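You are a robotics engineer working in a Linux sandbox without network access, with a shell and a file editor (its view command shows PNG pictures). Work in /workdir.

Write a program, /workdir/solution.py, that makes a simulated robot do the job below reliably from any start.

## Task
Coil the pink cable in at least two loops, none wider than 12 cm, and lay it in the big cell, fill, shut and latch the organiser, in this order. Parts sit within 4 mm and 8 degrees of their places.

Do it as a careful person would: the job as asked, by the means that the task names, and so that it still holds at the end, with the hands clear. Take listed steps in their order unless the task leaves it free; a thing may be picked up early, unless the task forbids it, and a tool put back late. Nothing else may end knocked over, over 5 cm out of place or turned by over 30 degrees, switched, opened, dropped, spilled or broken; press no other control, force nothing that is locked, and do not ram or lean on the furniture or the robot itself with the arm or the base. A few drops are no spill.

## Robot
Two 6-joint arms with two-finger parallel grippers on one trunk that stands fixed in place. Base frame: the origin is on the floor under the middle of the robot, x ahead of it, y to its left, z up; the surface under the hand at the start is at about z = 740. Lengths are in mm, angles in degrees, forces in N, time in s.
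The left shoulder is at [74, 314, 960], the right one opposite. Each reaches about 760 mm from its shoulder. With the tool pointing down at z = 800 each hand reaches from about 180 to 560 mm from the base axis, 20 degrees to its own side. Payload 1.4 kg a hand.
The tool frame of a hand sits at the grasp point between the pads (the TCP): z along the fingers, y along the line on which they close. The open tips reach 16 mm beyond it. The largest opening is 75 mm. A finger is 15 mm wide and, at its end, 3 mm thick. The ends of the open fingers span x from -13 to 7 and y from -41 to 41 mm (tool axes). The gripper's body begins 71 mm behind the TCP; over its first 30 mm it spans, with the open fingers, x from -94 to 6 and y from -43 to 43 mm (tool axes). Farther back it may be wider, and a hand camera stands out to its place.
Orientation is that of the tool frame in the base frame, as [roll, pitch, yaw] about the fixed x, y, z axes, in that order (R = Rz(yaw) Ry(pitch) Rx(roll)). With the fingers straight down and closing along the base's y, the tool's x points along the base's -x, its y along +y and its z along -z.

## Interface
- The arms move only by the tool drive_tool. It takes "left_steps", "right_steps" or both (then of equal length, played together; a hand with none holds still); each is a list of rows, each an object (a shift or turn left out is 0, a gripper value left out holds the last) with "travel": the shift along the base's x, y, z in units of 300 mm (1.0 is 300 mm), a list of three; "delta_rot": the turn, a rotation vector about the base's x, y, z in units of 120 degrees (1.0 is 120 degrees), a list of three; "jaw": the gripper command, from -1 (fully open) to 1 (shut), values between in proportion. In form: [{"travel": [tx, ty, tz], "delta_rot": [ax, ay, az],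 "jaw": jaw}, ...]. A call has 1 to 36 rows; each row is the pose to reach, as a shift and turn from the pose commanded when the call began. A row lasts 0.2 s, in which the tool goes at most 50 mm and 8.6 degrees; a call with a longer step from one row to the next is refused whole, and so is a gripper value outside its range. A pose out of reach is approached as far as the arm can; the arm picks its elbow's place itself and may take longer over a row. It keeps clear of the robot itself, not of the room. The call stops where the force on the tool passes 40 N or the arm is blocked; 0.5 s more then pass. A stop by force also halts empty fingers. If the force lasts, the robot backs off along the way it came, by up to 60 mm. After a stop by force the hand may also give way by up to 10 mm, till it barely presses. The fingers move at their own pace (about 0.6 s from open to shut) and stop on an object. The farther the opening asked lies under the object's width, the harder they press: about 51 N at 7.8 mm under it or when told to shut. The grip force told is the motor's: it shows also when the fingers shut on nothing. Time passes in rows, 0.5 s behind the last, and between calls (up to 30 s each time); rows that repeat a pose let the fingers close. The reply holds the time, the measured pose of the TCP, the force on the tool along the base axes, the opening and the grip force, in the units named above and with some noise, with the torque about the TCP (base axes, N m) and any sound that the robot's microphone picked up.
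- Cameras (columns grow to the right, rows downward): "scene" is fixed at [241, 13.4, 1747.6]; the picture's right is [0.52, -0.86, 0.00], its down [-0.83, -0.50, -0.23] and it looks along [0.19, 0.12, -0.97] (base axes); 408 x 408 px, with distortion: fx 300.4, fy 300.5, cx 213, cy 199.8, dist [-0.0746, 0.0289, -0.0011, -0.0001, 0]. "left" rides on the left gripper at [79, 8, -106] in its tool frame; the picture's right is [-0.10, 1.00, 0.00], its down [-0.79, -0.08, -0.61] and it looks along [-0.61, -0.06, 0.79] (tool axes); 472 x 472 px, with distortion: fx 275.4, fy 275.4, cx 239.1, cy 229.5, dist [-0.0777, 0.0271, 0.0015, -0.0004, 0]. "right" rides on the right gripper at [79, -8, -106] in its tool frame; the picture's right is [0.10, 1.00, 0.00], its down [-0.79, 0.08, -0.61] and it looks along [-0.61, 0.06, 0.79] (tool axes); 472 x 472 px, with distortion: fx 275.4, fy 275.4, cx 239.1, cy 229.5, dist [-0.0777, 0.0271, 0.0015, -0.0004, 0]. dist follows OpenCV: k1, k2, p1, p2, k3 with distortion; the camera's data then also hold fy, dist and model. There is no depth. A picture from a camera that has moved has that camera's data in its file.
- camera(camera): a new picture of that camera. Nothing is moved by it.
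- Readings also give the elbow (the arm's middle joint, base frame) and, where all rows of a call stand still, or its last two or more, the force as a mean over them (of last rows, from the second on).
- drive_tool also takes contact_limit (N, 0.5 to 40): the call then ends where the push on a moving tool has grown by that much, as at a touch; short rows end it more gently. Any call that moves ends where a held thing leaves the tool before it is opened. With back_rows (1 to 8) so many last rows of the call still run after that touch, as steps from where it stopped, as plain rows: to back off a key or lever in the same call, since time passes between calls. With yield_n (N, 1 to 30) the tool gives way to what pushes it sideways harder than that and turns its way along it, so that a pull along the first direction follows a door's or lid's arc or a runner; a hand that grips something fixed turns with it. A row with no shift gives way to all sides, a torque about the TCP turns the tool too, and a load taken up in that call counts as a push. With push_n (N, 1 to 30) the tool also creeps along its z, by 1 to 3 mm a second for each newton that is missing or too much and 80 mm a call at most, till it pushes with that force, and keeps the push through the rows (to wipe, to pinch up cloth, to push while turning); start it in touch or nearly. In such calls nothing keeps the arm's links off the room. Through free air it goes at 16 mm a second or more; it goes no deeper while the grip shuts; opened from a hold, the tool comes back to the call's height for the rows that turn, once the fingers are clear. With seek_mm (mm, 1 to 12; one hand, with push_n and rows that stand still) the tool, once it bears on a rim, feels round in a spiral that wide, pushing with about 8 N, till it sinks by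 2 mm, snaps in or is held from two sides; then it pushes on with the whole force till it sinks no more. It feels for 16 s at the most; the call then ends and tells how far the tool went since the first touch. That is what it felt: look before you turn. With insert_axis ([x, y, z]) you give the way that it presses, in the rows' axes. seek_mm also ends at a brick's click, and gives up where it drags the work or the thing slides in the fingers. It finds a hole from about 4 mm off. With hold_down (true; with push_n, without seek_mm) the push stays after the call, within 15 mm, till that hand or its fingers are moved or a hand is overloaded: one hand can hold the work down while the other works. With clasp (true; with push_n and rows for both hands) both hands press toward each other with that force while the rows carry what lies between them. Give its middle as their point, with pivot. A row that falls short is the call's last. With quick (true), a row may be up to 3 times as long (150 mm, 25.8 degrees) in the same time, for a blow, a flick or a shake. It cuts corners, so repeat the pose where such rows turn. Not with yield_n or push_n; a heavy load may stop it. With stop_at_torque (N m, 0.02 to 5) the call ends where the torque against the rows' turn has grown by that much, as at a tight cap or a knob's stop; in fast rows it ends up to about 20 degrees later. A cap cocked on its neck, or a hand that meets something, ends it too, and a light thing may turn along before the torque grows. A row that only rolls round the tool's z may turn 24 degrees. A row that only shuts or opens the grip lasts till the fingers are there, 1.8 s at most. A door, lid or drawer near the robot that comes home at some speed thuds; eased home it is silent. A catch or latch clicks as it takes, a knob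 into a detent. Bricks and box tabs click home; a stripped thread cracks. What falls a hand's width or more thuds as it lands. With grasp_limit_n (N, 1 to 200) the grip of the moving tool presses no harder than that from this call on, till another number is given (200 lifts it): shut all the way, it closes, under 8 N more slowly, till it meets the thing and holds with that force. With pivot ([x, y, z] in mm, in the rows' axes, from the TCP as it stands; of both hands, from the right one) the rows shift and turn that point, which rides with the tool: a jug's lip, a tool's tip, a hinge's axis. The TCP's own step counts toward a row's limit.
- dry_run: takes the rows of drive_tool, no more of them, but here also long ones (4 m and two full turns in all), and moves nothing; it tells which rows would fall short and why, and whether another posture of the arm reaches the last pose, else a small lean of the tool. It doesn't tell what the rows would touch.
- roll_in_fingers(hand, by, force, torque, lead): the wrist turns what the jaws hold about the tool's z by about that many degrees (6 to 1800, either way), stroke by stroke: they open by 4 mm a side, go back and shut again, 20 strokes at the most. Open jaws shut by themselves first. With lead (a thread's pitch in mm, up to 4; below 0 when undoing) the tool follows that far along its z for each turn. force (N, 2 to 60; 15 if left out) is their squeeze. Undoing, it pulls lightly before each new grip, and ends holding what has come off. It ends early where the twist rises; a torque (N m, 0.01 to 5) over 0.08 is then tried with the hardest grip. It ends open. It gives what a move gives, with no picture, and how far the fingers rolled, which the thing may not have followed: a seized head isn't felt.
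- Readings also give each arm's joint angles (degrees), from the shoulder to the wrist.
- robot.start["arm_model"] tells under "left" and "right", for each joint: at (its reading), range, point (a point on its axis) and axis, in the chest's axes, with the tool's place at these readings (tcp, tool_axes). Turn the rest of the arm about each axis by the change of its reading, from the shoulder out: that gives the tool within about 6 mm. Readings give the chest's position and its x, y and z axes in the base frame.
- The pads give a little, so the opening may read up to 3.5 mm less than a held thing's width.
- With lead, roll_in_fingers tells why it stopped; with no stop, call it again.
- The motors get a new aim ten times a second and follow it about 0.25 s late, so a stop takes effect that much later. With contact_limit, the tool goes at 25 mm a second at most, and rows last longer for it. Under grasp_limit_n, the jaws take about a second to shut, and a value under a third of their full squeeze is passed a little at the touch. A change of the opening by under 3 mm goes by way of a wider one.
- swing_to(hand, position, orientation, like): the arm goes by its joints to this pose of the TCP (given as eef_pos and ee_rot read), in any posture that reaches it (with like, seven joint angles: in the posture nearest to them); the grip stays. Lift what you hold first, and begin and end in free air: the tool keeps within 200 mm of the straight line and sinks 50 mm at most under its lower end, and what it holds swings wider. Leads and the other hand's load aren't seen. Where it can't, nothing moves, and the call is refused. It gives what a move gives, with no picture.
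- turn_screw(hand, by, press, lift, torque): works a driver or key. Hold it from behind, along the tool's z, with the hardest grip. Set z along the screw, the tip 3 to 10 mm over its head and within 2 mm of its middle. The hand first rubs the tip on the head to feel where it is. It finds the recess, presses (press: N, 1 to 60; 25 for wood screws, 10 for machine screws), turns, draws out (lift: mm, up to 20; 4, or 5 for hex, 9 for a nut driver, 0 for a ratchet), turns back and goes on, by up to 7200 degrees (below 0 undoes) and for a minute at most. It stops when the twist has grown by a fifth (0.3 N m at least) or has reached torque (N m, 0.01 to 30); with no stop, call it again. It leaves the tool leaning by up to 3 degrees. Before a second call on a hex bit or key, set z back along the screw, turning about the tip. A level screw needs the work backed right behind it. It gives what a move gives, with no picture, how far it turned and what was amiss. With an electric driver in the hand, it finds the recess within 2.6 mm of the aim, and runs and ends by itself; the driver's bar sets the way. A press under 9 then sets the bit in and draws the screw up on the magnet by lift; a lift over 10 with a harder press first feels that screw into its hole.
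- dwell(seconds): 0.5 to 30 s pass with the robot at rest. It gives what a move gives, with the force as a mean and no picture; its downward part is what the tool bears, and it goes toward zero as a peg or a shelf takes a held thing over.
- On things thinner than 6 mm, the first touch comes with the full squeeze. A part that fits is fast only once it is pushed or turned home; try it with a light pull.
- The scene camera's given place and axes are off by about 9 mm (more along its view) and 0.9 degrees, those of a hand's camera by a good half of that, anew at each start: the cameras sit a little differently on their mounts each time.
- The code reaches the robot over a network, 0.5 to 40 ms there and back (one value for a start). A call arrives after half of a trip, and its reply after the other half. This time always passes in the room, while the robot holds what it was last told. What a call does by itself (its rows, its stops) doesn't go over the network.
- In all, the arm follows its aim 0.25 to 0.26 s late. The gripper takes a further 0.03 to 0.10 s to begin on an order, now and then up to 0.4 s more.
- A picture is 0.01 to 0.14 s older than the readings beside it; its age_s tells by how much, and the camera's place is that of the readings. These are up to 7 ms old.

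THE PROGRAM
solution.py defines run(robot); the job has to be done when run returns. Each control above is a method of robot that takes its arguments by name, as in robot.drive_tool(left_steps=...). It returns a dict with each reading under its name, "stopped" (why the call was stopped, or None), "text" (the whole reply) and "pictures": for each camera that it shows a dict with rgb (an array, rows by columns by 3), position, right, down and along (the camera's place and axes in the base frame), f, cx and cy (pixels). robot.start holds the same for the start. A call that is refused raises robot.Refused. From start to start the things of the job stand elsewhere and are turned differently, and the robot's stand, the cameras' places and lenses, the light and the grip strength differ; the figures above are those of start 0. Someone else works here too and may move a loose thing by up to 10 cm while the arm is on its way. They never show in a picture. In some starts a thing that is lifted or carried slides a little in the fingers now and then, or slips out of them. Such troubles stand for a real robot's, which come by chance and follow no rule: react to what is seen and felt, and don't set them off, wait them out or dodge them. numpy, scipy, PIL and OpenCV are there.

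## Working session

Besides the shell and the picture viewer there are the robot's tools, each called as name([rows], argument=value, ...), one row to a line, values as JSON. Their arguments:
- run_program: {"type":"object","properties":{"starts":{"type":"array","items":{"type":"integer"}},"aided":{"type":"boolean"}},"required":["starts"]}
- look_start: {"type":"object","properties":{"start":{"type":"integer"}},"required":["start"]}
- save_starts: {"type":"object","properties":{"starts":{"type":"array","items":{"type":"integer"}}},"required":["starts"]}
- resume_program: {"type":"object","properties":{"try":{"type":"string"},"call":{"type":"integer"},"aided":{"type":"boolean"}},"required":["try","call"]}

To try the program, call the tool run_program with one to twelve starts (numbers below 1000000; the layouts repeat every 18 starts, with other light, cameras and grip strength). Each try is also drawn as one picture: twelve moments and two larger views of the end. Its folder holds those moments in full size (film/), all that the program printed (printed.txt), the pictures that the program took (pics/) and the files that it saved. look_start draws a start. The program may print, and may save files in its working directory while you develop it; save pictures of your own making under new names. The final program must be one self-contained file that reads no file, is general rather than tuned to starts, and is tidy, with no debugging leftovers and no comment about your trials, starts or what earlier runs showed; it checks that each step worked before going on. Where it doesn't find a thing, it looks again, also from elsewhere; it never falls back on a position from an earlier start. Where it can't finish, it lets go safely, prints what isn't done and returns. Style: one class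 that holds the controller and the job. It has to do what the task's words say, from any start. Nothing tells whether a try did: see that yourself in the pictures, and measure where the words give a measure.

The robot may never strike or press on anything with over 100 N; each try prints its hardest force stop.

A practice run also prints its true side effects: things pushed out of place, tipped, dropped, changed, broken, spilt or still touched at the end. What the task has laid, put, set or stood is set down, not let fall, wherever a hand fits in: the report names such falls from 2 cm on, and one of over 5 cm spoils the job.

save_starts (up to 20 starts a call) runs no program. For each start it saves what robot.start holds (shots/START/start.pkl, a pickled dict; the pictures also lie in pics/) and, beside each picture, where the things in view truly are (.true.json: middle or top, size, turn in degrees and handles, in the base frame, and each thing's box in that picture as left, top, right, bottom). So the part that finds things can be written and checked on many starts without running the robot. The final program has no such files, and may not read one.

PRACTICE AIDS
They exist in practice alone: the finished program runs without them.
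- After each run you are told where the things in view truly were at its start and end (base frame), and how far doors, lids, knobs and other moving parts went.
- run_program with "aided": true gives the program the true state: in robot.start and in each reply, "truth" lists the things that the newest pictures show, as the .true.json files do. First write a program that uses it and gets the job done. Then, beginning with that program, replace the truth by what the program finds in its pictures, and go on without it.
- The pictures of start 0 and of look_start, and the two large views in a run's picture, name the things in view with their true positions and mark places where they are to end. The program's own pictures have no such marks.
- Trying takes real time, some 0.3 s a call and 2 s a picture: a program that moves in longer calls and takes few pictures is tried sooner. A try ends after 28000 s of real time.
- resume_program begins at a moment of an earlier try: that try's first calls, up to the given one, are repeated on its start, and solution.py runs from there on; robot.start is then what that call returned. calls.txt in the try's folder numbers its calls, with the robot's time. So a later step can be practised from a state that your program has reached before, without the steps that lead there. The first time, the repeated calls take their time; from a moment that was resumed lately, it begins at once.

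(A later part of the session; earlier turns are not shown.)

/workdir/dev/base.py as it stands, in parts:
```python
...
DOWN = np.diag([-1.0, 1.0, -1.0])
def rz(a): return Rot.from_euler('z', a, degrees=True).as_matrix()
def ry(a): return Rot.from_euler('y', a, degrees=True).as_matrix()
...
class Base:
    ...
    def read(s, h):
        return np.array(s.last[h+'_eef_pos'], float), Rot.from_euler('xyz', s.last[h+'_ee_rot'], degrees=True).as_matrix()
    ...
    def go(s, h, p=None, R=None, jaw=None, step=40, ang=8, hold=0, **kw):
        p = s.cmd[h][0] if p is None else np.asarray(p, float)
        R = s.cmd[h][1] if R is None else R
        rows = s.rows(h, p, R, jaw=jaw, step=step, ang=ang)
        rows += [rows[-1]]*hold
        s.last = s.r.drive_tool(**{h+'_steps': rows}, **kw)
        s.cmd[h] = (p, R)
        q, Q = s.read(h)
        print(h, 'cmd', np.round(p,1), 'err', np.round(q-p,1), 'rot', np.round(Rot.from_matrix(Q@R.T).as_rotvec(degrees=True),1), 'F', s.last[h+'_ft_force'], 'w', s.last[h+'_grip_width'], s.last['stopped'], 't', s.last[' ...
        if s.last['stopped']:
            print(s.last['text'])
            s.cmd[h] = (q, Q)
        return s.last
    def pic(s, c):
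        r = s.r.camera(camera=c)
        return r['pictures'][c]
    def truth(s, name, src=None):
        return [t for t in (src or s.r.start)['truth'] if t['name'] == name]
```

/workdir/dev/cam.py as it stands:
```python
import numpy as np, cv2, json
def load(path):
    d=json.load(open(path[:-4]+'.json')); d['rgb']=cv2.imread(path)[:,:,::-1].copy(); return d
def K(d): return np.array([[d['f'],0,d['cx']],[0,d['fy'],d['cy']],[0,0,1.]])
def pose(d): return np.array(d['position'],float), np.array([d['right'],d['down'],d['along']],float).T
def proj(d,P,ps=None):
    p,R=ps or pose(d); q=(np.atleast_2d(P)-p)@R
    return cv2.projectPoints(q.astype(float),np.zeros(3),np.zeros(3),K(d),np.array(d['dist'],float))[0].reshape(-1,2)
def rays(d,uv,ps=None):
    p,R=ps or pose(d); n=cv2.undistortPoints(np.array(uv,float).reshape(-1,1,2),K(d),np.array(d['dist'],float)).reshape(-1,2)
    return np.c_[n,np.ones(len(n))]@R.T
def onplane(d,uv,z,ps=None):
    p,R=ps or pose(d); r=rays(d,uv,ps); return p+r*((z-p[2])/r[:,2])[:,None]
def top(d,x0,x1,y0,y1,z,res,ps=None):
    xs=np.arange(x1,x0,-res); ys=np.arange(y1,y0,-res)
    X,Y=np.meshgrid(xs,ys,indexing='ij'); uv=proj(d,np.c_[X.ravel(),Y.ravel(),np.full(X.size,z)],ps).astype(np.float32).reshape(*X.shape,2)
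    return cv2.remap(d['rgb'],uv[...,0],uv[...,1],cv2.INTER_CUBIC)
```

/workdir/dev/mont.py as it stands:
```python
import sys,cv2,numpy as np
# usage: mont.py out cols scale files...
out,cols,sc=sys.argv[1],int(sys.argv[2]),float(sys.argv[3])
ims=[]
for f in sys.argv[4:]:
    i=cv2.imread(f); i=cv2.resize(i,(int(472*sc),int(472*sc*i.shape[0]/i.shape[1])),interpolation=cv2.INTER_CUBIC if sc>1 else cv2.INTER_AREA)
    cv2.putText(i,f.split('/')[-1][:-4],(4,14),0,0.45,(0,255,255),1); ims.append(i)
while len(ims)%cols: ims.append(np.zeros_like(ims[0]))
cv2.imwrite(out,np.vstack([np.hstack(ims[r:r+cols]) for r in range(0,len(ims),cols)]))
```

run_program(starts=[1], aided=true)

```text
start 1: the program ran to its end; ended at 35 s after 46 calls; force stops 0; side effects: none; picture: runs/003_start1/film.png
truly, at the start (base frame, mm): pink cable middle [320.0, -256.0, 742.0]; big cell top [299.0, 6.0, 742.0], turned -104.0 degrees; guest cable organiser middle [305.0, 39.0, 753.0], turned -104.0 degrees; strapped white cable middle [353.0, 96.0, 752.0], turned -104.0 degrees; strapped white cable middle [335.0, 234.0, 750.0], turned -178.0 degrees; organiser lid middle [433.0, 7.0, 751.0], turned to 188.4 degrees (shut 0.0, open 200.0); wide pink plug middle [483.0, -261.0, 744.0], turned -102.0 degrees; small pink plug middle [470.0, -319.0, 743.0], turned -102.0 degrees; leaflet middle [631.0, -44.0, 873.0], turned -94.0 degrees
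truly, at the end (base frame, mm): pink cable middle [320.0, -256.0, 742.0]; big cell top [299.0, 6.0, 742.0], turned -104.0 degrees; guest cable organiser middle [305.0, 39.0, 753.0], turned -104.0 degrees; strapped white cable middle [353.0, 96.0, 752.0], turned -104.0 degrees; strapped white cable middle [335.0, 234.0, 750.0], turned -178.0 degrees; organiser lid middle [433.0, 7.0, 751.0], turned to 188.4 degrees (shut 0.0, open 200.0); wide pink plug middle [483.0, -261.0, 744.0], turned -102.0 degrees; small pink plug middle [470.0, -319.0, 743.0], turned -102.0 degrees; right organiser latch middle [491.0, -65.0, 743.0], turned to 88.0 degrees (shut 0.0, open 110.0); leaflet middle [639.0, -44.0, 873.0], turned -92.0 degrees
truly, parts that move: organiser lid turns from 0 (shut) to 200 (open) degrees: 188.4 at the start, 188.4 to 188.4 on the way, 188.4 at the end; right organiser latch turns from 0 (shut) to 110 (open) degrees: 88 at the start, 88 to 88 on the way, 88 at the end; left organiser latch turns from 0 (shut) to 110 (open) degrees: 88 at the start, 88 to 88 on the way, 88 at the end
t: [-177.9, -8.8, 167.6]
right_ft_force: [-1.7, -0.3, -0.5]
right_torque: [0.03, -0.02, 0.02]
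right_grip_width: 75.0
right_grip_force: 0.0
right_joint angles: [4.3, 37.3, 0.0, 64.2, 87.6, 89.5, 16.5]
right_elbow: [238.9, -286.0, 1170.1]
right hand out of reach, approached as far as the arm can: row 1 (row 1: joint 4 at its end (1 is at the shoulder); short by 26.0 mm and 1.0 degrees)
right joints allow a turn about the tool's z of: [100.0, -140.0]
chest position: [0.2, 0.1, 960.1]
chest axes: [[1.0, 0.0, 0.0], [0.0, 1.0, 0.0], [0.0, 0.0, 1.0]]
right hand would fall short: row 1 (row 1: joint 4 at its end (1 is at the shoulder); short by 148.0 mm and 0.0 degrees; no clear posture reaches the last pose from here; it does with the tool turned by [16.0, -25.0, -3.0] degrees about the base axes)
{'stopped': None, 'text': 'every row is in reach', 'every row is in reach': '', 'truth': [{'name': 'pink cable', 'centre': [320.0, -256.0, 742.0], 'corners': [[365.0, -397.0, 742.0], [420.0, -146.0, 742.0], [269.0, -114.0, 742.0], [215.0, -363.0, 742.0]], 'top_z': 744.0}, {'name': 'big cell', 'top': [299.0, 6.0, 742.0], 'size': [132.0, 124.0], 'yaw': -104.0}, {'name': 'guest cable organiser', 'centre': [305.0, 39.0, 753.0], 'size': [203.0, 132.0, 27.0], 'yaw': -104.0, 'tilt': 0, 'foot_top_z': [740.0, 767.0]}, {'name': 'strapped white cable', 'centre': [353.0, 96.0, 752.0], 'size': [56.0, 56.0, 20.0], 'yaw': -104.0, 'tilt': 0, 'foot_top_z': [742.0, 762.0]}, {'name': 'strapped white cable', 'centre': [335.0, 234.0, 750.0], 'size': [56.0, 56.0, 20.0], 'yaw': -178.0, 'tilt': 0, 'foot_top_z': [740.0, 760.0]}, {'name': 'organiser lid', 'centre': [433.0, 7.0, 751.0], 'handles': [[495.0, -8.0, 744.0]], 'moves': 'turns', 'axis': [0.24, 0.97, 0.0], 'pivot': [371.0, 22.0, 767.0], 'now': 188.4, 'shut_open': [0.0, 200.0]}, {'name': 'wide pink plug', 'centre': [483.0, -261.0, 744.0], 'size':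 [15.0, 8.0, 38.0], 'yaw': -102.0, 'tilt': 90, 'foot_top_z': [740.0, 748.0]}, {'name': 'small pink plug', 'centre': [470.0, -319.0, 743.0], 'size': [11.0, 6.0, 28.0], 'yaw': -102.0, 'tilt': 90, 'foot_top_z': [740.0, 746.0]}, {'name': 'right organiser latch', 'centre': [491.0, -65.0, 743.0], 'handles': [[498.0, -67.0, 741.0]], 'moves': 'turns', 'axis': [0.24, 0.97, 0.0], 'pivot': [484.0, -63.0, 744.0], 'now': 88.0, 'shut_open': [0.0, 110.0]}, {'name': 'leaflet', 'centre': [639.0, -44.0, 873.0], 'size': [420.0, 193.0, 265.0], 'yaw': -92.0, 'tilt': 0, 'foot_top_z': [740.0, 1005.0]}], 'pictures': {}}
```

```bash
cd /workdir; R=$(ls -d runs/* | tail -1); grep -v -E "^(left|right)_|chest|joints allow" $R/printed.txt | cut -c1-700; python3 dev/mont.py v/a.png 4 0.8 $(ls $R/pics/*scene.png | tail -8) $(ls $R/pics/*left.png | tail -8); python3 dev/mont.py v/b.png 4 0.8 $(ls $R/pics/*right.png | tail -12)
```

```text
left cmd [300. 150. 900.] err [-0.2 -1.3 -1.6] rot [0.  0.4 0. ] F [1.6, -2.6, -0.5] w 75.0 None t 1.1
right cmd [ 300. -260. 1000.] err [ 15.3  27.  -17.3] rot [-0.1 -8.1 -0.2] F [-1.4, -0.5, -0.3] w 75.0 None t 2.1
right cmd [ 480.1 -260.4  800. ] err [ 15.2  30.  -12.7] rot [-1.2 -7.6  0.8] F [-3.7, 0.1, 1.9] w 30.2 None t 4.3
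right cmd [ 480.1 -260.4  745. ] err [21.  31.4 40.5] rot [-1.  -8.8  0.9] F [0.3, 0.6, -0.3] w 30.2 stopped in row 4 (right hand): the force on the tool changed by as much as was asked; the commanded pose now lies on the row's line, as far along as the tool got t 5.7
t: 5.7
stopped in row 4 (right hand): the force on the tool changed by as much as was asked; the commanded pose now lies on the row's line, as far along as the tool got
right cmd [ 501.1 -229.   786.5] err [ 1.5  0.6 10.2] rot [-0.2 -1.   0.4] F [-3.3, 0.6, 2.6] w 0.0 None t 7.5
t: 7.5
left cmd [300.  50. 830.] err [ 0.4 -2.4  1.1] rot [ 0.3 -0.1  0.2] F [-0.7, -0.1, 1.6] w 75.0 None t 10.5
right cmd [ 400.  -260.4  850. ] err [ 0.6  1.3 -2.9] rot [-0.3  0.4 -0.2] F [1.2, 0.2, -0.6] w 0.0 None t 12.4
right cmd [ 350.  -260.4 1000. ] err [-0.7 -2.2 -5. ] rot [-0.3  0.8  0. ] F [0.2, 0.0, -0.8] w 0.0 None t 14.7
right cmd [ 400.  -260.4 1200. ] err [-0.5 -0.9 -0.8] rot [ 0.4  0.4 -0.1] F [1.5, 0.9, 0.9] w 0.0 None t 17.8
right cmd [ 400.  -260.4 1450. ] err [ 1.3 -1.3 -5.3] rot [ 0.3  0.9 -0.1] F [0.1, 1.2, -0.4] w 0.0 None t 21.1
right cmd [ 400.  -260.4 1200. ] err [-0.4  0.6 -1. ] rot [-0.3 -0.2 -0. ] F [-0.4, 0.0, -1.6] w 0.0 None t 24.4
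right cmd [ 400.  -260.4 1000. ] err [1.3 0.3 4.6] rot [-0.4 -1.1  0.1] F [0.5, 0.5, 1.0] w 0.0 None t 27.0
right cmd [ 400.  -260.4  780. ] err [-0.8 -0.1  2.2] rot [-0.4 -0.2 -0.3] F [-2.8, -0.4, 0.2] w 0.0 None t 30.1
right cmd [ 400.  -260.4  780. ] err [-0.4  0.2  1.9] rot [-0.1 -0.3 -0.3] F [-1.0, 0.0, -0.7] w 75.0 None t 32.0
right cmd [ 400.  -260.4  950. ] err [-1.2  0.1  0.7] rot [-0.1 -0.6 -0.2] F [-1.8, 0.0, -0.4] w 75.0 None t 34.3
right cmd [ 700.  -260.4  950. ] err [-289.6    0.7   -0.5] rot [-0.2  9.  -0.2] F [-1.7, -0.3, -0.5] w 75.0 None t 35.2
t: 35.2
right hand out of reach, approached as far as the arm can: row 1 (row 1: joint 4 at its end (1 is at the shoulder); short by 26.0 mm and 1.0 degrees)
right hand would fall short: row 1 (row 1: joint 4 at its end (1 is at the shoulder); short by 148.0 mm and 0.0 degrees; no clear posture reaches the last pose from here; it does with the tool turned by [16.0, -25.0, -3.0] degrees about the base axes)
{'stopped': None, 'text': 'every row is in reach', 'every row is in reach': '', 'truth': [{'name': 'pink cable', 'centre': [320.0, -256.0, 742.0], 'corners': [[365.0, -397.0, 742.0], [420.0, -146.0, 742.0], [269.0, -114.0, 742.0], [215.0, -363.0, 742.0]], 'top_z': 744.0}, {'name': 'big cell', 'top': [299.0, 6.0, 742.0], 'size': [132.0, 124.0], 'yaw': -104.0}, {'name': 'guest cable organiser', 'centre': [305.0, 39.0, 753.0], 'size': [203.0, 132.0, 27.0], 'yaw': -104.0, 'tilt': 0, 'foot_top_z': [740.0, 767.0]}, {'name': 'strapped white cable', 'centre': [353.0, 96.0, 752.0], 'size': [56.0, 56.0, 20.0], 'yaw': -104.0, 'tilt': 0, 'foot_top_z': [742.0, 762.0]}, {'name': 'strapped white cable', 'c
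```

```bash
cd /workdir; python3 - <<'EOF'
s=open('dev/base.py').read()
s=s.replace("""        if s.last['stopped']:
            print(s.last['text'])
""","""        if s.last['stopped'] or 'out of reach' in s.last['text']:
            print([l for l in s.last['text'].split('\\n') if 'out of reach' in l])
""")
open('dev/base.py','w').write(s)
EOF
cat dev/base.py > solution.py; cat >> solution.py <<'EOF'

def run(robot):
    s = Base(robot)
    w = s.truth('wide pink plug')[0]
    c = np.array(w['centre']); yaw = w['yaw']+90
    d = rz(yaw)@[1,0,0]
    R = rz(yaw)@DOWN
    g = c - 3*d
    s.go('left', [300, 150, 900], DOWN)
    s.go('right', [300, -260, 960], DOWN); s.pic('right')
    s.go('right', [g[0], g[1], 800], R, jaw=-0.2, hold=1)
    s.pic('right')
    r = s.go('right', [g[0], g[1], 745], R, step=5, contact_limit=5)
    s.pic('right')
    s.go('right', s.cmd['right'][0]+[0,0,1], R, jaw=1, hold=4)
    s.pic('right')
    s.go('left', [300, 50, 830], rz(-70)@ry(-60)@DOWN)
    def pics(): s.pic('right'); s.pic('scene'); s.pic('left')
    s.go('right', [400, g[1], 850], R, step=20); pics()
    s.go('right', [350, g[1], 1000], R, step=20); pics()
    s.go('right', [400, g[1], 1200], ry(-60)@R, step=20); pics()
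    s.go('right', [400, g[1], 1450], ry(-120)@R, step=20); pics()
    s.go('right', [400, g[1], 1200], ry(-60)@R, step=20); pics()
    s.go('right', [400, g[1], 1000], ry(-20)@R, step=20); pics()
    s.go('right', [400, g[1], 780], R, step=20); pics()
    s.go('right', jaw=-1, hold=3)
    s.go('right', [380, g[1], 950], R, step=20); pics()
    print(s.last['text'][-200:])
EOF
```

```text
(no output)
```

run_program(starts=[1], aided=true)

```text
start 1: the program ran to its end; ended at 34 s after 43 calls; force stops 0; side effects: none; picture: runs/004_start1/film.png
truly, at the start (base frame, mm): pink cable middle [320.0, -256.0, 742.0]; big cell top [299.0, 6.0, 742.0], turned -104.0 degrees; guest cable organiser middle [305.0, 39.0, 753.0], turned -104.0 degrees; strapped white cable middle [353.0, 96.0, 752.0], turned -104.0 degrees; strapped white cable middle [335.0, 234.0, 750.0], turned -178.0 degrees; organiser lid middle [433.0, 7.0, 751.0], turned to 188.4 degrees (shut 0.0, open 200.0); wide pink plug middle [483.0, -261.0, 744.0], turned -102.0 degrees; small pink plug middle [470.0, -319.0, 743.0], turned -102.0 degrees; leaflet middle [631.0, -44.0, 873.0], turned -94.0 degrees
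truly, at the end (base frame, mm): pink cable middle [320.0, -256.0, 742.0]; big cell top [299.0, 6.0, 742.0], turned -104.0 degrees; guest cable organiser middle [305.0, 39.0, 753.0], turned -104.0 degrees; strapped white cable middle [353.0, 96.0, 752.0], turned -104.0 degrees; strapped white cable middle [335.0, 234.0, 750.0], turned -178.0 degrees; organiser lid middle [433.0, 7.0, 751.0], turned to 188.4 degrees (shut 0.0, open 200.0); wide pink plug middle [483.0, -261.0, 744.0], turned -102.0 degrees; small pink plug middle [470.0, -319.0, 743.0], turned -102.0 degrees; right organiser latch middle [491.0, -65.0, 743.0], turned to 88.0 degrees (shut 0.0, open 110.0); leaflet middle [633.0, -44.0, 873.0], turned -94.0 degrees
truly, parts that move: organiser lid turns from 0 (shut) to 200 (open) degrees: 188.4 at the start, 188.4 to 188.4 on the way, 188.4 at the end; right organiser latch turns from 0 (shut) to 110 (open) degrees: 88 at the start, 88 to 88 on the way, 88 at the end; left organiser latch turns from 0 (shut) to 110 (open) degrees: 88 at the start, 88 to 88 on the way, 88 at the end
left cmd [300. 150. 900.] err [-0.2 -1.3 -1.6] rot [0.  0.4 0. ] F [1.6, -2.6, -0.5] w 75.0 None t 1.1
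right cmd [ 300. -260.  960.] err [0.3 0.8 0.3] rot [ 0.1  0.3 -0.1] F [1.5, 0.1, 1.2] w 75.0 None t 2.3
right cmd [ 480.1 -260.4  800. ] err [0.  1.6 3.8] rot [ 0.1 -0.5  0.9] F [-3.5, 0.2, 1.1] w 45.0 None t 4.5
right cmd [ 480.1 -260.4  745. ] err [ 2.7  2.1 50.7] rot [ 0.3 -1.   0.9] F [1.4, 0.7, -0.3] w 45.0 stopped in row 5 (right hand): the force on the tool changed by as much as was asked; the commanded pose now lies on the row's line, as far along as the tool got t 6.1
[]
right cmd [ 482.8 -258.3  796.7] err [0.5 0.4 3.1] rot [ 0.2 -0.1  0.3] F [-1.9, 0.5, 0.5] w 0.0 None t 7.7
left cmd [300.  50. 830.] err [ 1.1 -2.3  1. ] rot [ 0.4 -0.1  0.3] F [-0.4, 0.3, 1.0] w 75.0 None t 10.7
right cmd [ 400.  -260.4  850. ] err [ 1.6 -1.5 -2.5] rot [0.1 0.7 0.1] F [3.7, -0.3, -0.1] w 0.0 None t 12.2
right cmd [ 350.  -260.4 1000. ] err [-0.2 -1.5 -4.4] rot [0.1 1.  0.1] F [1.1, -0.5, -0.6] w 0.0 None t 14.5
right cmd [ 400.  -260.4 1200. ] err [ 0.2 -0.2 -0.3] rot [ 0.3  0.4 -0.4] F [0.4, -0.8, 0.7] w 0.0 None t 17.4
right cmd [ 400.  -260.4 1450. ] err [ 1.2 -1.1 -5.1] rot [ 0.5  1.  -0.2] F [-0.1, 1.3, -0.9] w 0.0 None t 20.7
right cmd [ 400.  -260.4 1200. ] err [0.2 0.1 2.2] rot [-0.2 -0.7  0.1] F [-1.1, 0.5, -2.6] w 0.0 None t 23.9
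right cmd [ 400.  -260.4 1000. ] err [ 2.3 -0.   4.6] rot [-0.3 -0.8  0.1] F [1.3, 0.4, 1.4] w 0.0 None t 26.6
right cmd [ 400.  -260.4  780. ] err [-2.  -0.2  3.3] rot [-0.3  0.1 -0.1] F [-2.7, 0.0, 1.3] w 0.0 None t 29.5
right cmd [ 400.  -260.4  780. ] err [-1.6 -0.3  2.7] rot [-0.3  0.1 -0.1] F [-2.4, -0.9, 1.1] w 74.9 None t 31.4
right cmd [ 380.  -260.4  950. ] err [-1.1 -0.9 -5.7] rot [-0.4  0.9  0. ] F [-0.7, 0.3, -1.3] w 74.9 None t 33.7

right_elbow: [175.0, -290.0, 1206.1]
right joints allow a turn about the tool's z of: [100.0, -140.0]
chest position: [0.2, 0.1, 960.1]
chest axes: [[1.0, 0.0, 0.0], [0.0, 1.0, 0.0], [0.0, 0.0, 1.0]]
```

```bash
cd /workdir; R=$(ls -d runs/* | tail -1); head -8 $R/printed.txt | cut -c1-300; python3 dev/mont.py v/a.png 4 0.8 $(ls $R/pics/*scene.png | tail -8) $(ls $R/pics/*left.png | tail -8); python3 dev/mont.py v/b.png 4 0.8 $(ls $R/pics/*right.png | tail -12)
```

```text
left cmd [300. 150. 900.] err [-0.2 -1.3 -1.6] rot [0.  0.4 0. ] F [1.6, -2.6, -0.5] w 75.0 None t 1.1
right cmd [ 300. -260.  960.] err [0.3 0.8 0.3] rot [ 0.1  0.3 -0.1] F [1.5, 0.1, 1.2] w 75.0 None t 2.3
right cmd [ 480.1 -260.4  800. ] err [0.  1.6 3.8] rot [ 0.1 -0.5  0.9] F [-3.5, 0.2, 1.1] w 45.0 None t 4.5
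right cmd [ 480.1 -260.4  745. ] err [ 2.7  2.1 50.7] rot [ 0.3 -1.   0.9] F [1.4, 0.7, -0.3] w 45.0 stopped in row 5 (right hand): the force on the tool changed by as much as was asked; the commanded pose now lies on the row's line, as far along as the tool got t 6.1
[]
right cmd [ 482.8 -258.3  796.7] err [0.5 0.4 3.1] rot [ 0.2 -0.1  0.3] F [-1.9, 0.5, 0.5] w 0.0 None t 7.7
left cmd [300.  50. 830.] err [ 1.1 -2.3  1. ] rot [ 0.4 -0.1  0.3] F [-0.4, 0.3, 1.0] w 75.0 None t 10.7
right cmd [ 400.  -260.4  850. ] err [ 1.6 -1.5 -2.5] rot [0.1 0.7 0.1] F [3.7, -0.3, -0.1] w 0.0 None t 12.2
```

View /workdir/v/a.png

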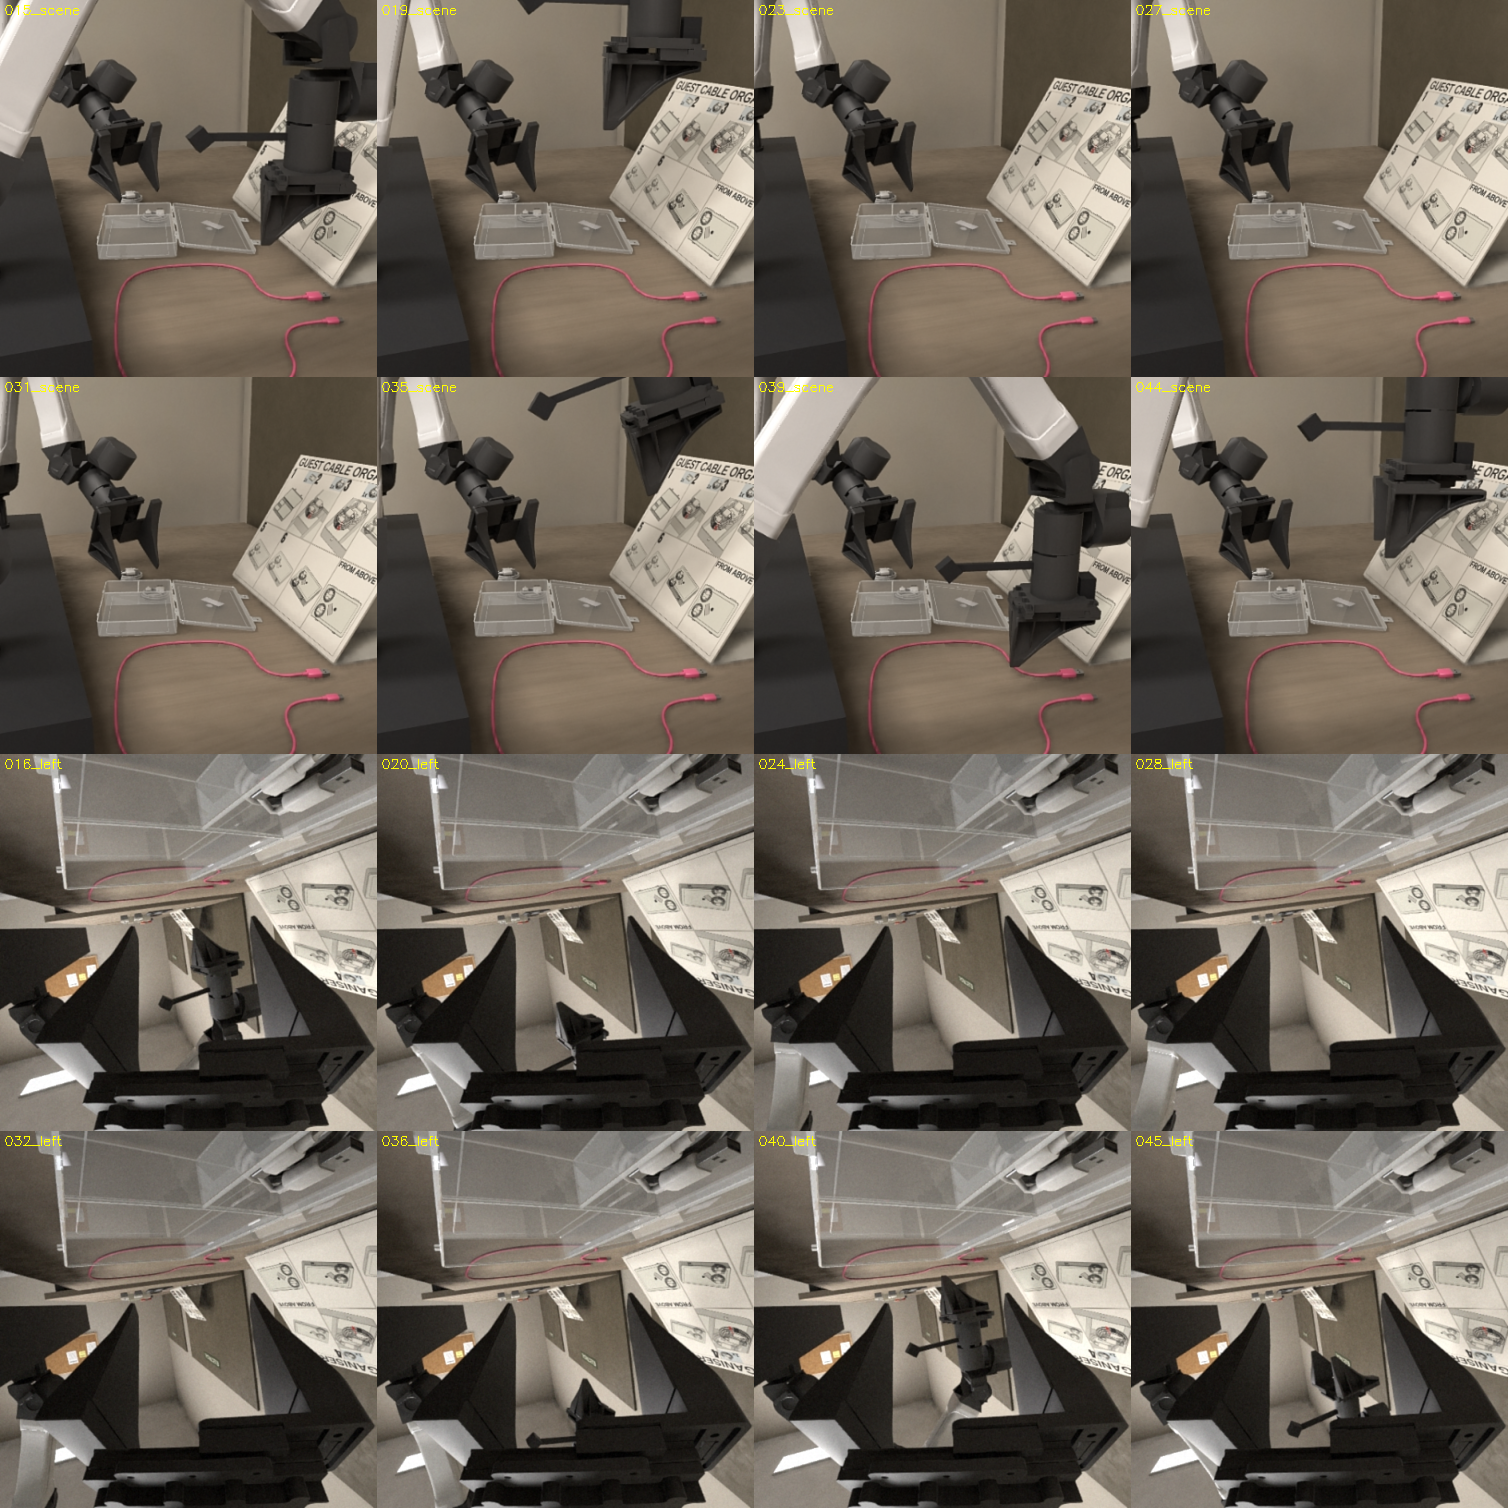

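View /workdir/v/b.png

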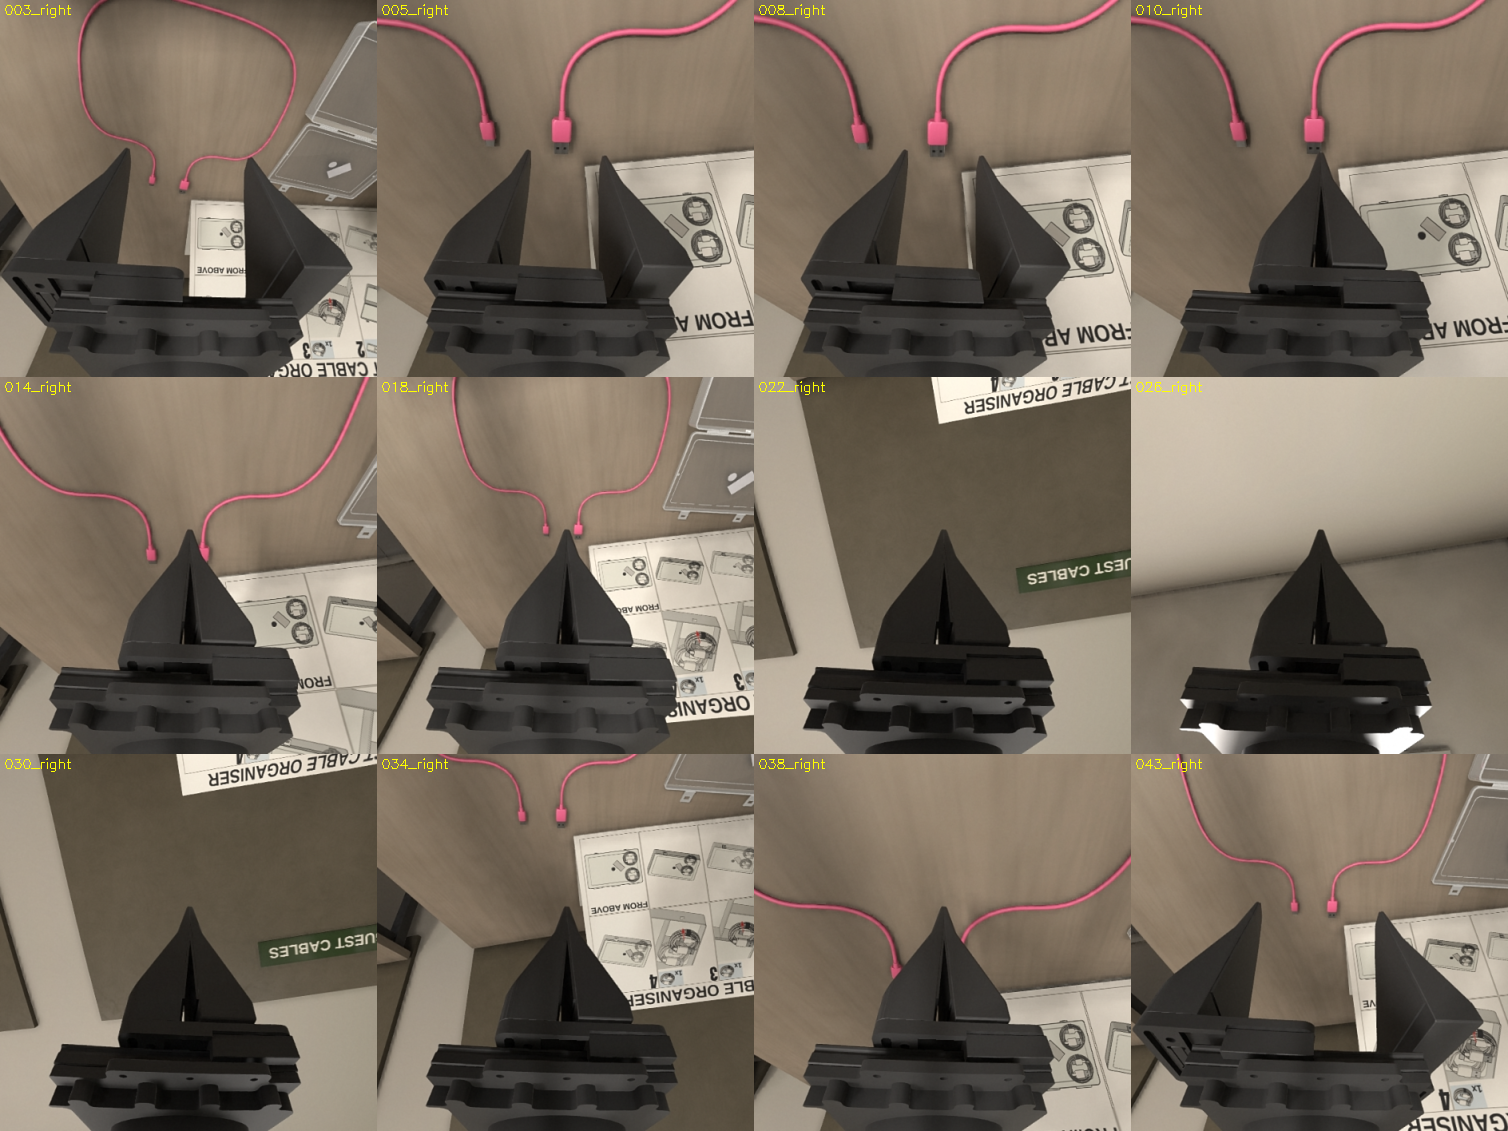

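```bash
cd /workdir; cat dev/base.py > solution.py; cat >> solution.py <<'EOF'

def run(robot):
    s = Base(robot)
    w = s.truth('small pink plug')[0]
    c = np.array(w['centre']); yaw = w['yaw']+90
    d = rz(yaw)@[1,0,0]
    R = rz(yaw)@DOWN
    g = c - 5*d
    s.go('left', [300, 150, 900], DOWN)
    s.go('right', [g[0], g[1], 800], R, jaw=0, hold=1)
    r = s.go('right', [g[0], g[1], 770], R, step=10)
    s.pic('right')
    for z in (760,755,750,745,740):
        r = s.go('right', [g[0], g[1], z], R, step=5, hold=2)
    s.go('right', [g[0], g[1], 749], R, jaw=1, hold=4)
    s.pic('right')
    s.go('left', [330, 120, 900], rz(-80)@ry(-50)@DOWN)
    def pics(): s.pic('scene'); s.pic('left')
    g[1] = -260
    s.go('right', [400, g[1], 850], R, step=20); pics(); s.pic('right')
    s.go('right', [350, g[1], 1000], R, step=20); pics(); s.pic('right')
    s.go('right', [400, g[1], 1200], ry(-60)@R, step=20); pics()
    s.go('right', [400, g[1], 1450], ry(-120)@R, step=20); pics()
    s.go('right', [400, g[1], 1200], ry(-60)@R, step=20); pics()
    s.go('right', [400, g[1], 1000], ry(-20)@R, step=20); pics()
    s.go('right', [400, g[1], 780], R, step=20); pics()
    s.go('right', jaw=-1, hold=3)
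    s.go('right', [380, g[1], 950], R, step=20); pics(); s.pic('right')
    print(' '*1500)
EOF
```

```text
(no output)
```

run_program(starts=[1], aided=true)

```text
start 1: the program ran to its end; ended at 39 s after 40 calls; force stops 0; side effects: none; picture: runs/005_start1/film.png
truly, at the start (base frame, mm): pink cable middle [320.0, -256.0, 742.0]; big cell top [299.0, 6.0, 742.0], turned -104.0 degrees; guest cable organiser middle [305.0, 39.0, 753.0], turned -104.0 degrees; strapped white cable middle [353.0, 96.0, 752.0], turned -104.0 degrees; strapped white cable middle [335.0, 234.0, 750.0], turned -178.0 degrees; organiser lid middle [433.0, 7.0, 751.0], turned to 188.4 degrees (shut 0.0, open 200.0); wide pink plug middle [483.0, -261.0, 744.0], turned -102.0 degrees; small pink plug middle [470.0, -319.0, 743.0], turned -102.0 degrees; leaflet middle [631.0, -44.0, 873.0], turned -94.0 degrees
truly, at the end (base frame, mm): pink cable middle [396.0, -268.0, 743.0]; big cell top [299.0, 6.0, 742.0], turned -104.0 degrees; guest cable organiser middle [305.0, 39.0, 753.0], turned -104.0 degrees; strapped white cable middle [353.0, 96.0, 752.0], turned -104.0 degrees; strapped white cable middle [335.0, 234.0, 750.0], turned -178.0 degrees; organiser lid middle [433.0, 7.0, 751.0], turned to 188.4 degrees (shut 0.0, open 200.0); wide pink plug middle [494.0, -267.0, 744.0], turned -72.0 degrees; small pink plug middle [276.0, -210.0, 744.0], turned 42.0 degrees; left organiser latch middle [518.0, 44.0, 743.0], turned to 88.0 degrees (shut 0.0, open 110.0); right organiser latch middle [491.0, -65.0, 743.0], turned to 88.0 degrees (shut 0.0, open 110.0); leaflet middle [631.0, -44.0, 873.0], turned -94.0 degrees
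truly, parts that move: organiser lid turns from 0 (shut) to 200 (open) degrees: 188.4 at the start, 188.4 to 188.4 on the way, 188.4 at the end; left organiser latch turns from 0 (shut) to 110 (open) degrees: 88 at the start, 88 to 88 on the way, 88 at the end; right organiser latch turns from 0 (shut) to 110 (open) degrees: 88 at the start, 88 to 88 on the way, 88 at the end
.0 None t 14.9
right cmd [ 400. -260.  850.] err [ 2.2 -2.2 -3.4] rot [-0.4 -0.2  0.2] F [2.5, 0.1, -0.1] w 9.9 None t 16.8
right cmd [ 350. -260. 1000.] err [-0.7 -3.1 -4.2] rot [-0.4  0.5  0.2] F [-0.4, 0.0, -0.6] w 9.9 None t 19.1
right cmd [ 400. -260. 1200.] err [-0.7 -0.4 -1.9] rot [ 0.1  0.9 -0.1] F [1.8, 0.5, 2.6] w 9.9 None t 22.1
right cmd [ 400. -260. 1450.] err [ 1.9  1.  -5.2] rot [0.1 1.1 0. ] F [-2.1, -1.0, -4.2] w 9.9 None t 25.3
right cmd [ 400. -260. 1200.] err [-0.2  0.8 -0.8] rot [-0.2 -0.1  0.4] F [-0.8, 0.1, -0.5] w 9.9 None t 28.7
right cmd [ 400. -260. 1000.] err [1.5 1.  3.7] rot [ 0.  -1.   0.1] F [-2.1, -0.4, -1.5] w 9.9 None t 31.4
right cmd [ 400. -260.  780.] err [-3.5  0.6  2.3] rot [-0.4  0.2 -0.2] F [-1.3, 0.0, -0.1] w 9.9 None t 34.3
right cmd [ 400. -260.  780.] err [-2.   0.4  2.3] rot [-0.1 -0.1 -0.3] F [-1.0, 1.0, 0.6] w 74.6 None t 36.1
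right cmd [ 380. -260.  950.] err [-0.9 -1.4 -5. ] rot [-0.2  0.8 -0.3] F [-0.3, 0.7, -1.7] w 74.6 None t 38.5
```

```bash
cd /workdir; R=$(ls -d runs/* | tail -1); head -10 $R/printed.txt | cut -c1-300; python3 dev/mont.py v/a.png 4 0.8 $(ls $R/pics/*scene.png | tail -8) $(ls $R/pics/*left.png | tail -8|head -4) $(ls $R/pics/*right.png | tail -4)
```

```text
left cmd [300. 150. 900.] err [-0.1 -1.4 -1.8] rot [ 0.   0.5 -0.1] F [1.3, -2.4, -0.5] w 75.0 None t 1.2
right cmd [ 465.1 -318.   800. ] err [-1.6 -0.4  2.9] rot [-0.  -0.1 -0. ] F [-1.8, -0.2, 0.5] w 38.1 None t 3.1
right cmd [ 465.1 -318.   770. ] err [ 3.2 -0.2  6. ] rot [-0.1 -0.8  0. ] F [1.1, 0.0, 0.0] w 38.1 None t 4.4
right cmd [ 465.1 -318.   760. ] err [ 3.2 -0.1  5.7] rot [-0.1 -0.8  0. ] F [1.0, 0.9, 1.4] w 38.1 None t 5.7
right cmd [ 465.1 -318.   755. ] err [ 2.4 -0.3  5.8] rot [-0.  -0.6  0. ] F [-0.3, -0.3, -0.1] w 38.1 None t 6.9
right cmd [ 465.1 -318.   750. ] err [ 2.4 -0.1  5.4] rot [-0.  -0.7  0. ] F [0.3, -0.4, 2.2] w 38.1 None t 8.0
right cmd [ 465.1 -318.   745. ] err [ 2.5 -0.3 10.2] rot [-0.  -0.7  0. ] F [-0.7, 0.2, 3.0] w 38.1 None t 9.2
right cmd [ 465.1 -318.   740. ] err [ 2.5 -0.2 14.9] rot [-0.  -0.7  0. ] F [-0.7, -0.2, 5.8] w 38.1 None t 10.3
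right cmd [ 465.1 -318.   749. ] err [ 1.1 -5.6  6.1] rot [-0.7 -0.5 -0. ] F [0.6, -0.4, 3.1] w 9.9 None t 11.9
left cmd [330. 120. 900.] err [ 0.7 -0.3  3.2] rot [ 0.2 -0.4  0.4] F [-0.2, -1.3, 1.0] w 75.0 None t 14.9
```

View /workdir/v/a.png

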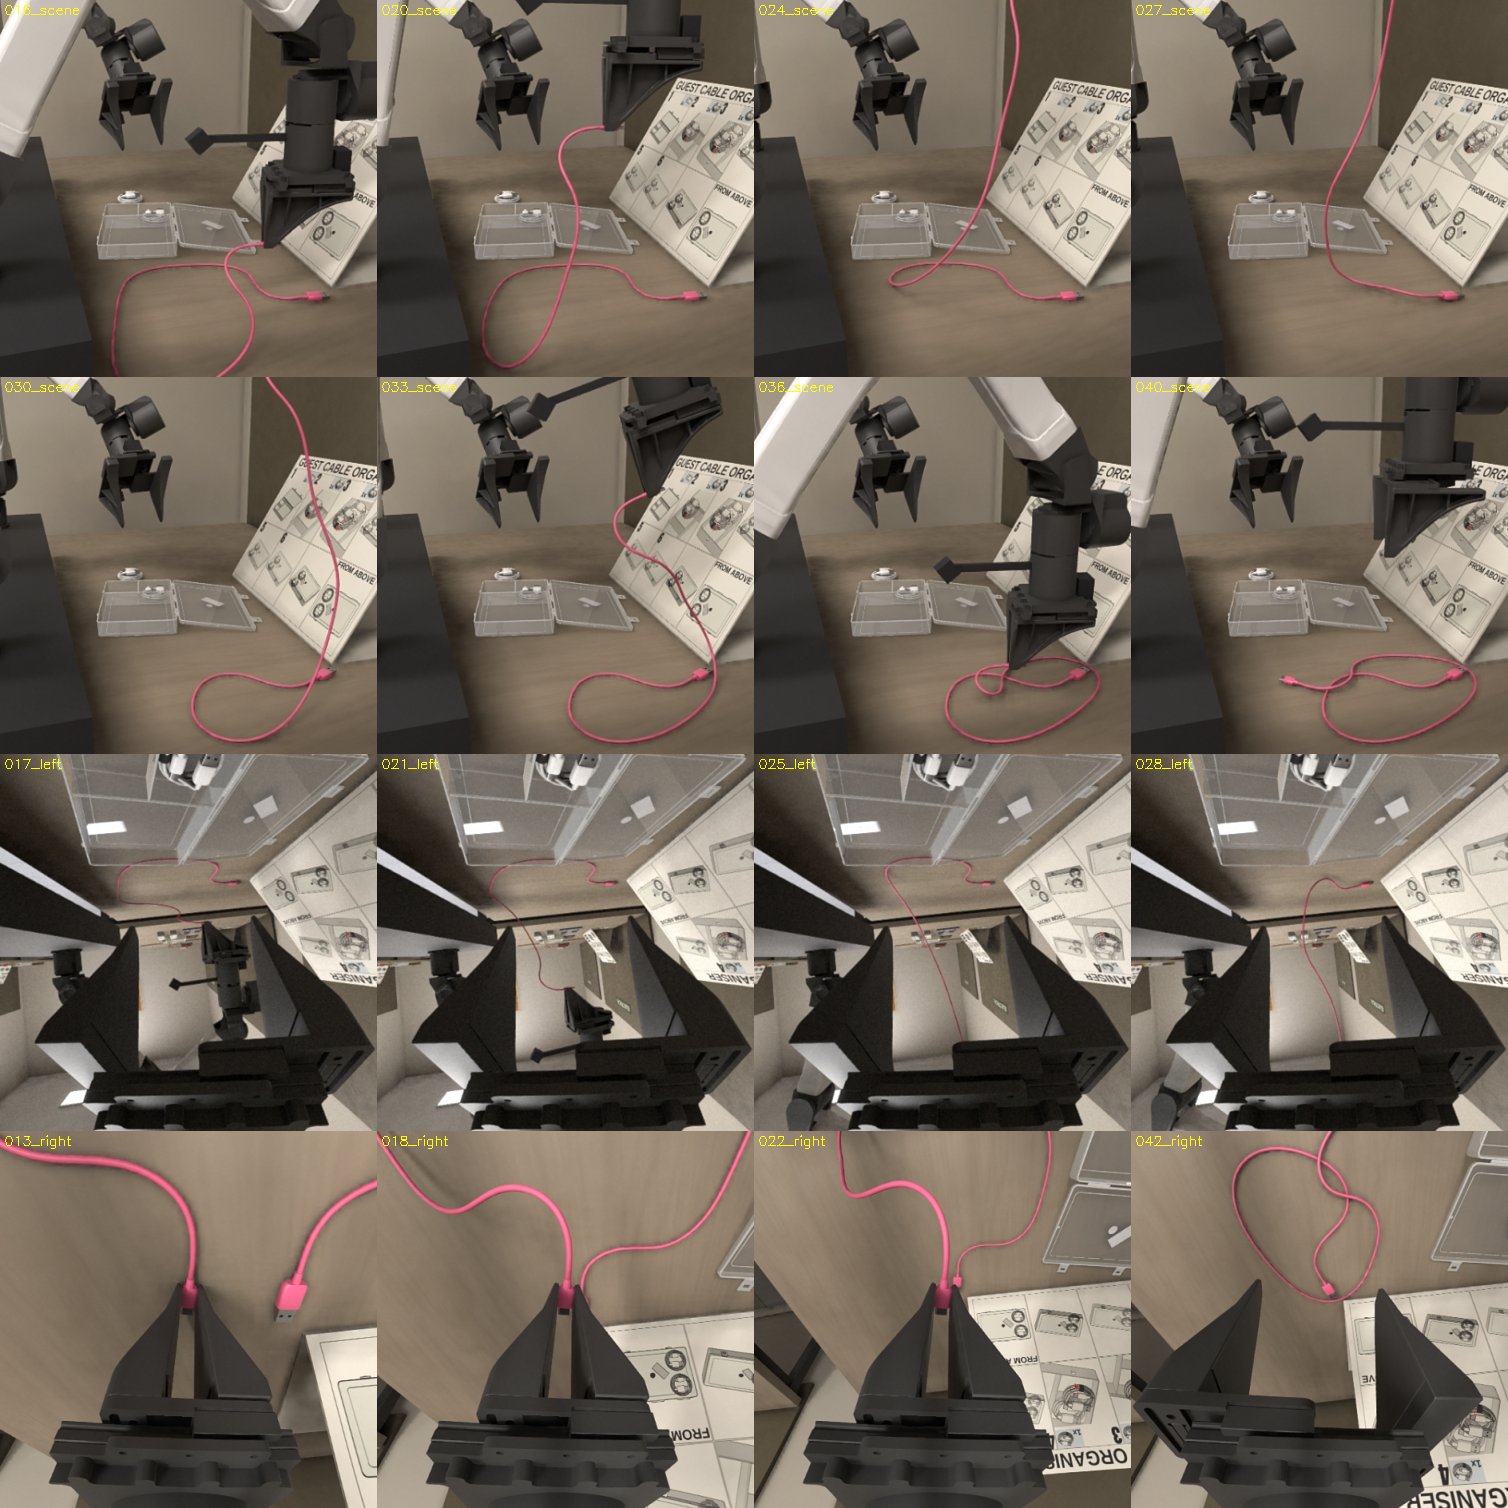

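```bash
cd /workdir
cat > dev/trace.py <<'EOF'
import numpy as np, cv2
from scipy import ndimage as ndi
def pinkness(rgb):
    f=rgb.astype(np.float32); r,g,b=f[...,0],f[...,1],f[...,2]
    return (r+0.5*b-1.5*g)/(r+g+b+30)*3
def follow(P,p,d,step=3.0,w=2.0,thr=0.35,maxn=2000):
    out=[np.array(p,float)]; d=np.array(d,float)/np.linalg.norm(d)
    for k in range(maxn):
        a=np.arctan2(d[1],d[0])+np.radians(np.arange(-35,36,2.5))
        D=np.c_[np.cos(a),np.sin(a)]
        sc=sum(ndi.map_coordinates(P,(out[-1]+D*step*m).T[::-1],order=1) for m in (1,1.5,2))/3
        i=np.argmax(sc-0.02*np.abs(np.arange(-35,36,2.5))/35)
        if sc[i]<thr: break
        d=D[i]; out.append(out[-1]+d*step)
    return np.array(out)
EOF
python3 - <<'EOF'
import sys; sys.path.insert(0,'dev')
from cam import *; from trace import *
import importlib.util
spec=importlib.util.spec_from_file_location('tr','dev/trace.py'); tr=importlib.util.module_from_spec(spec); spec.loader.exec_module(tr)
ims=[]
for f in ['runs/004_start1/pics/003_right.png','runs/005_start1/pics/042_right.png']:
    d=load(f); T=top(d,180,540,-440,-80,742,0.6)
    ims.append(T)
cv2.imwrite('v/a.png',np.hstack(ims)[:,:,::-1])
P=cv2.GaussianBlur(tr.pinkness(ims[0]),(0,0),2); print(P.max(), np.median(P))
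EOF
```

```text
0.96271646 0.052858073
```

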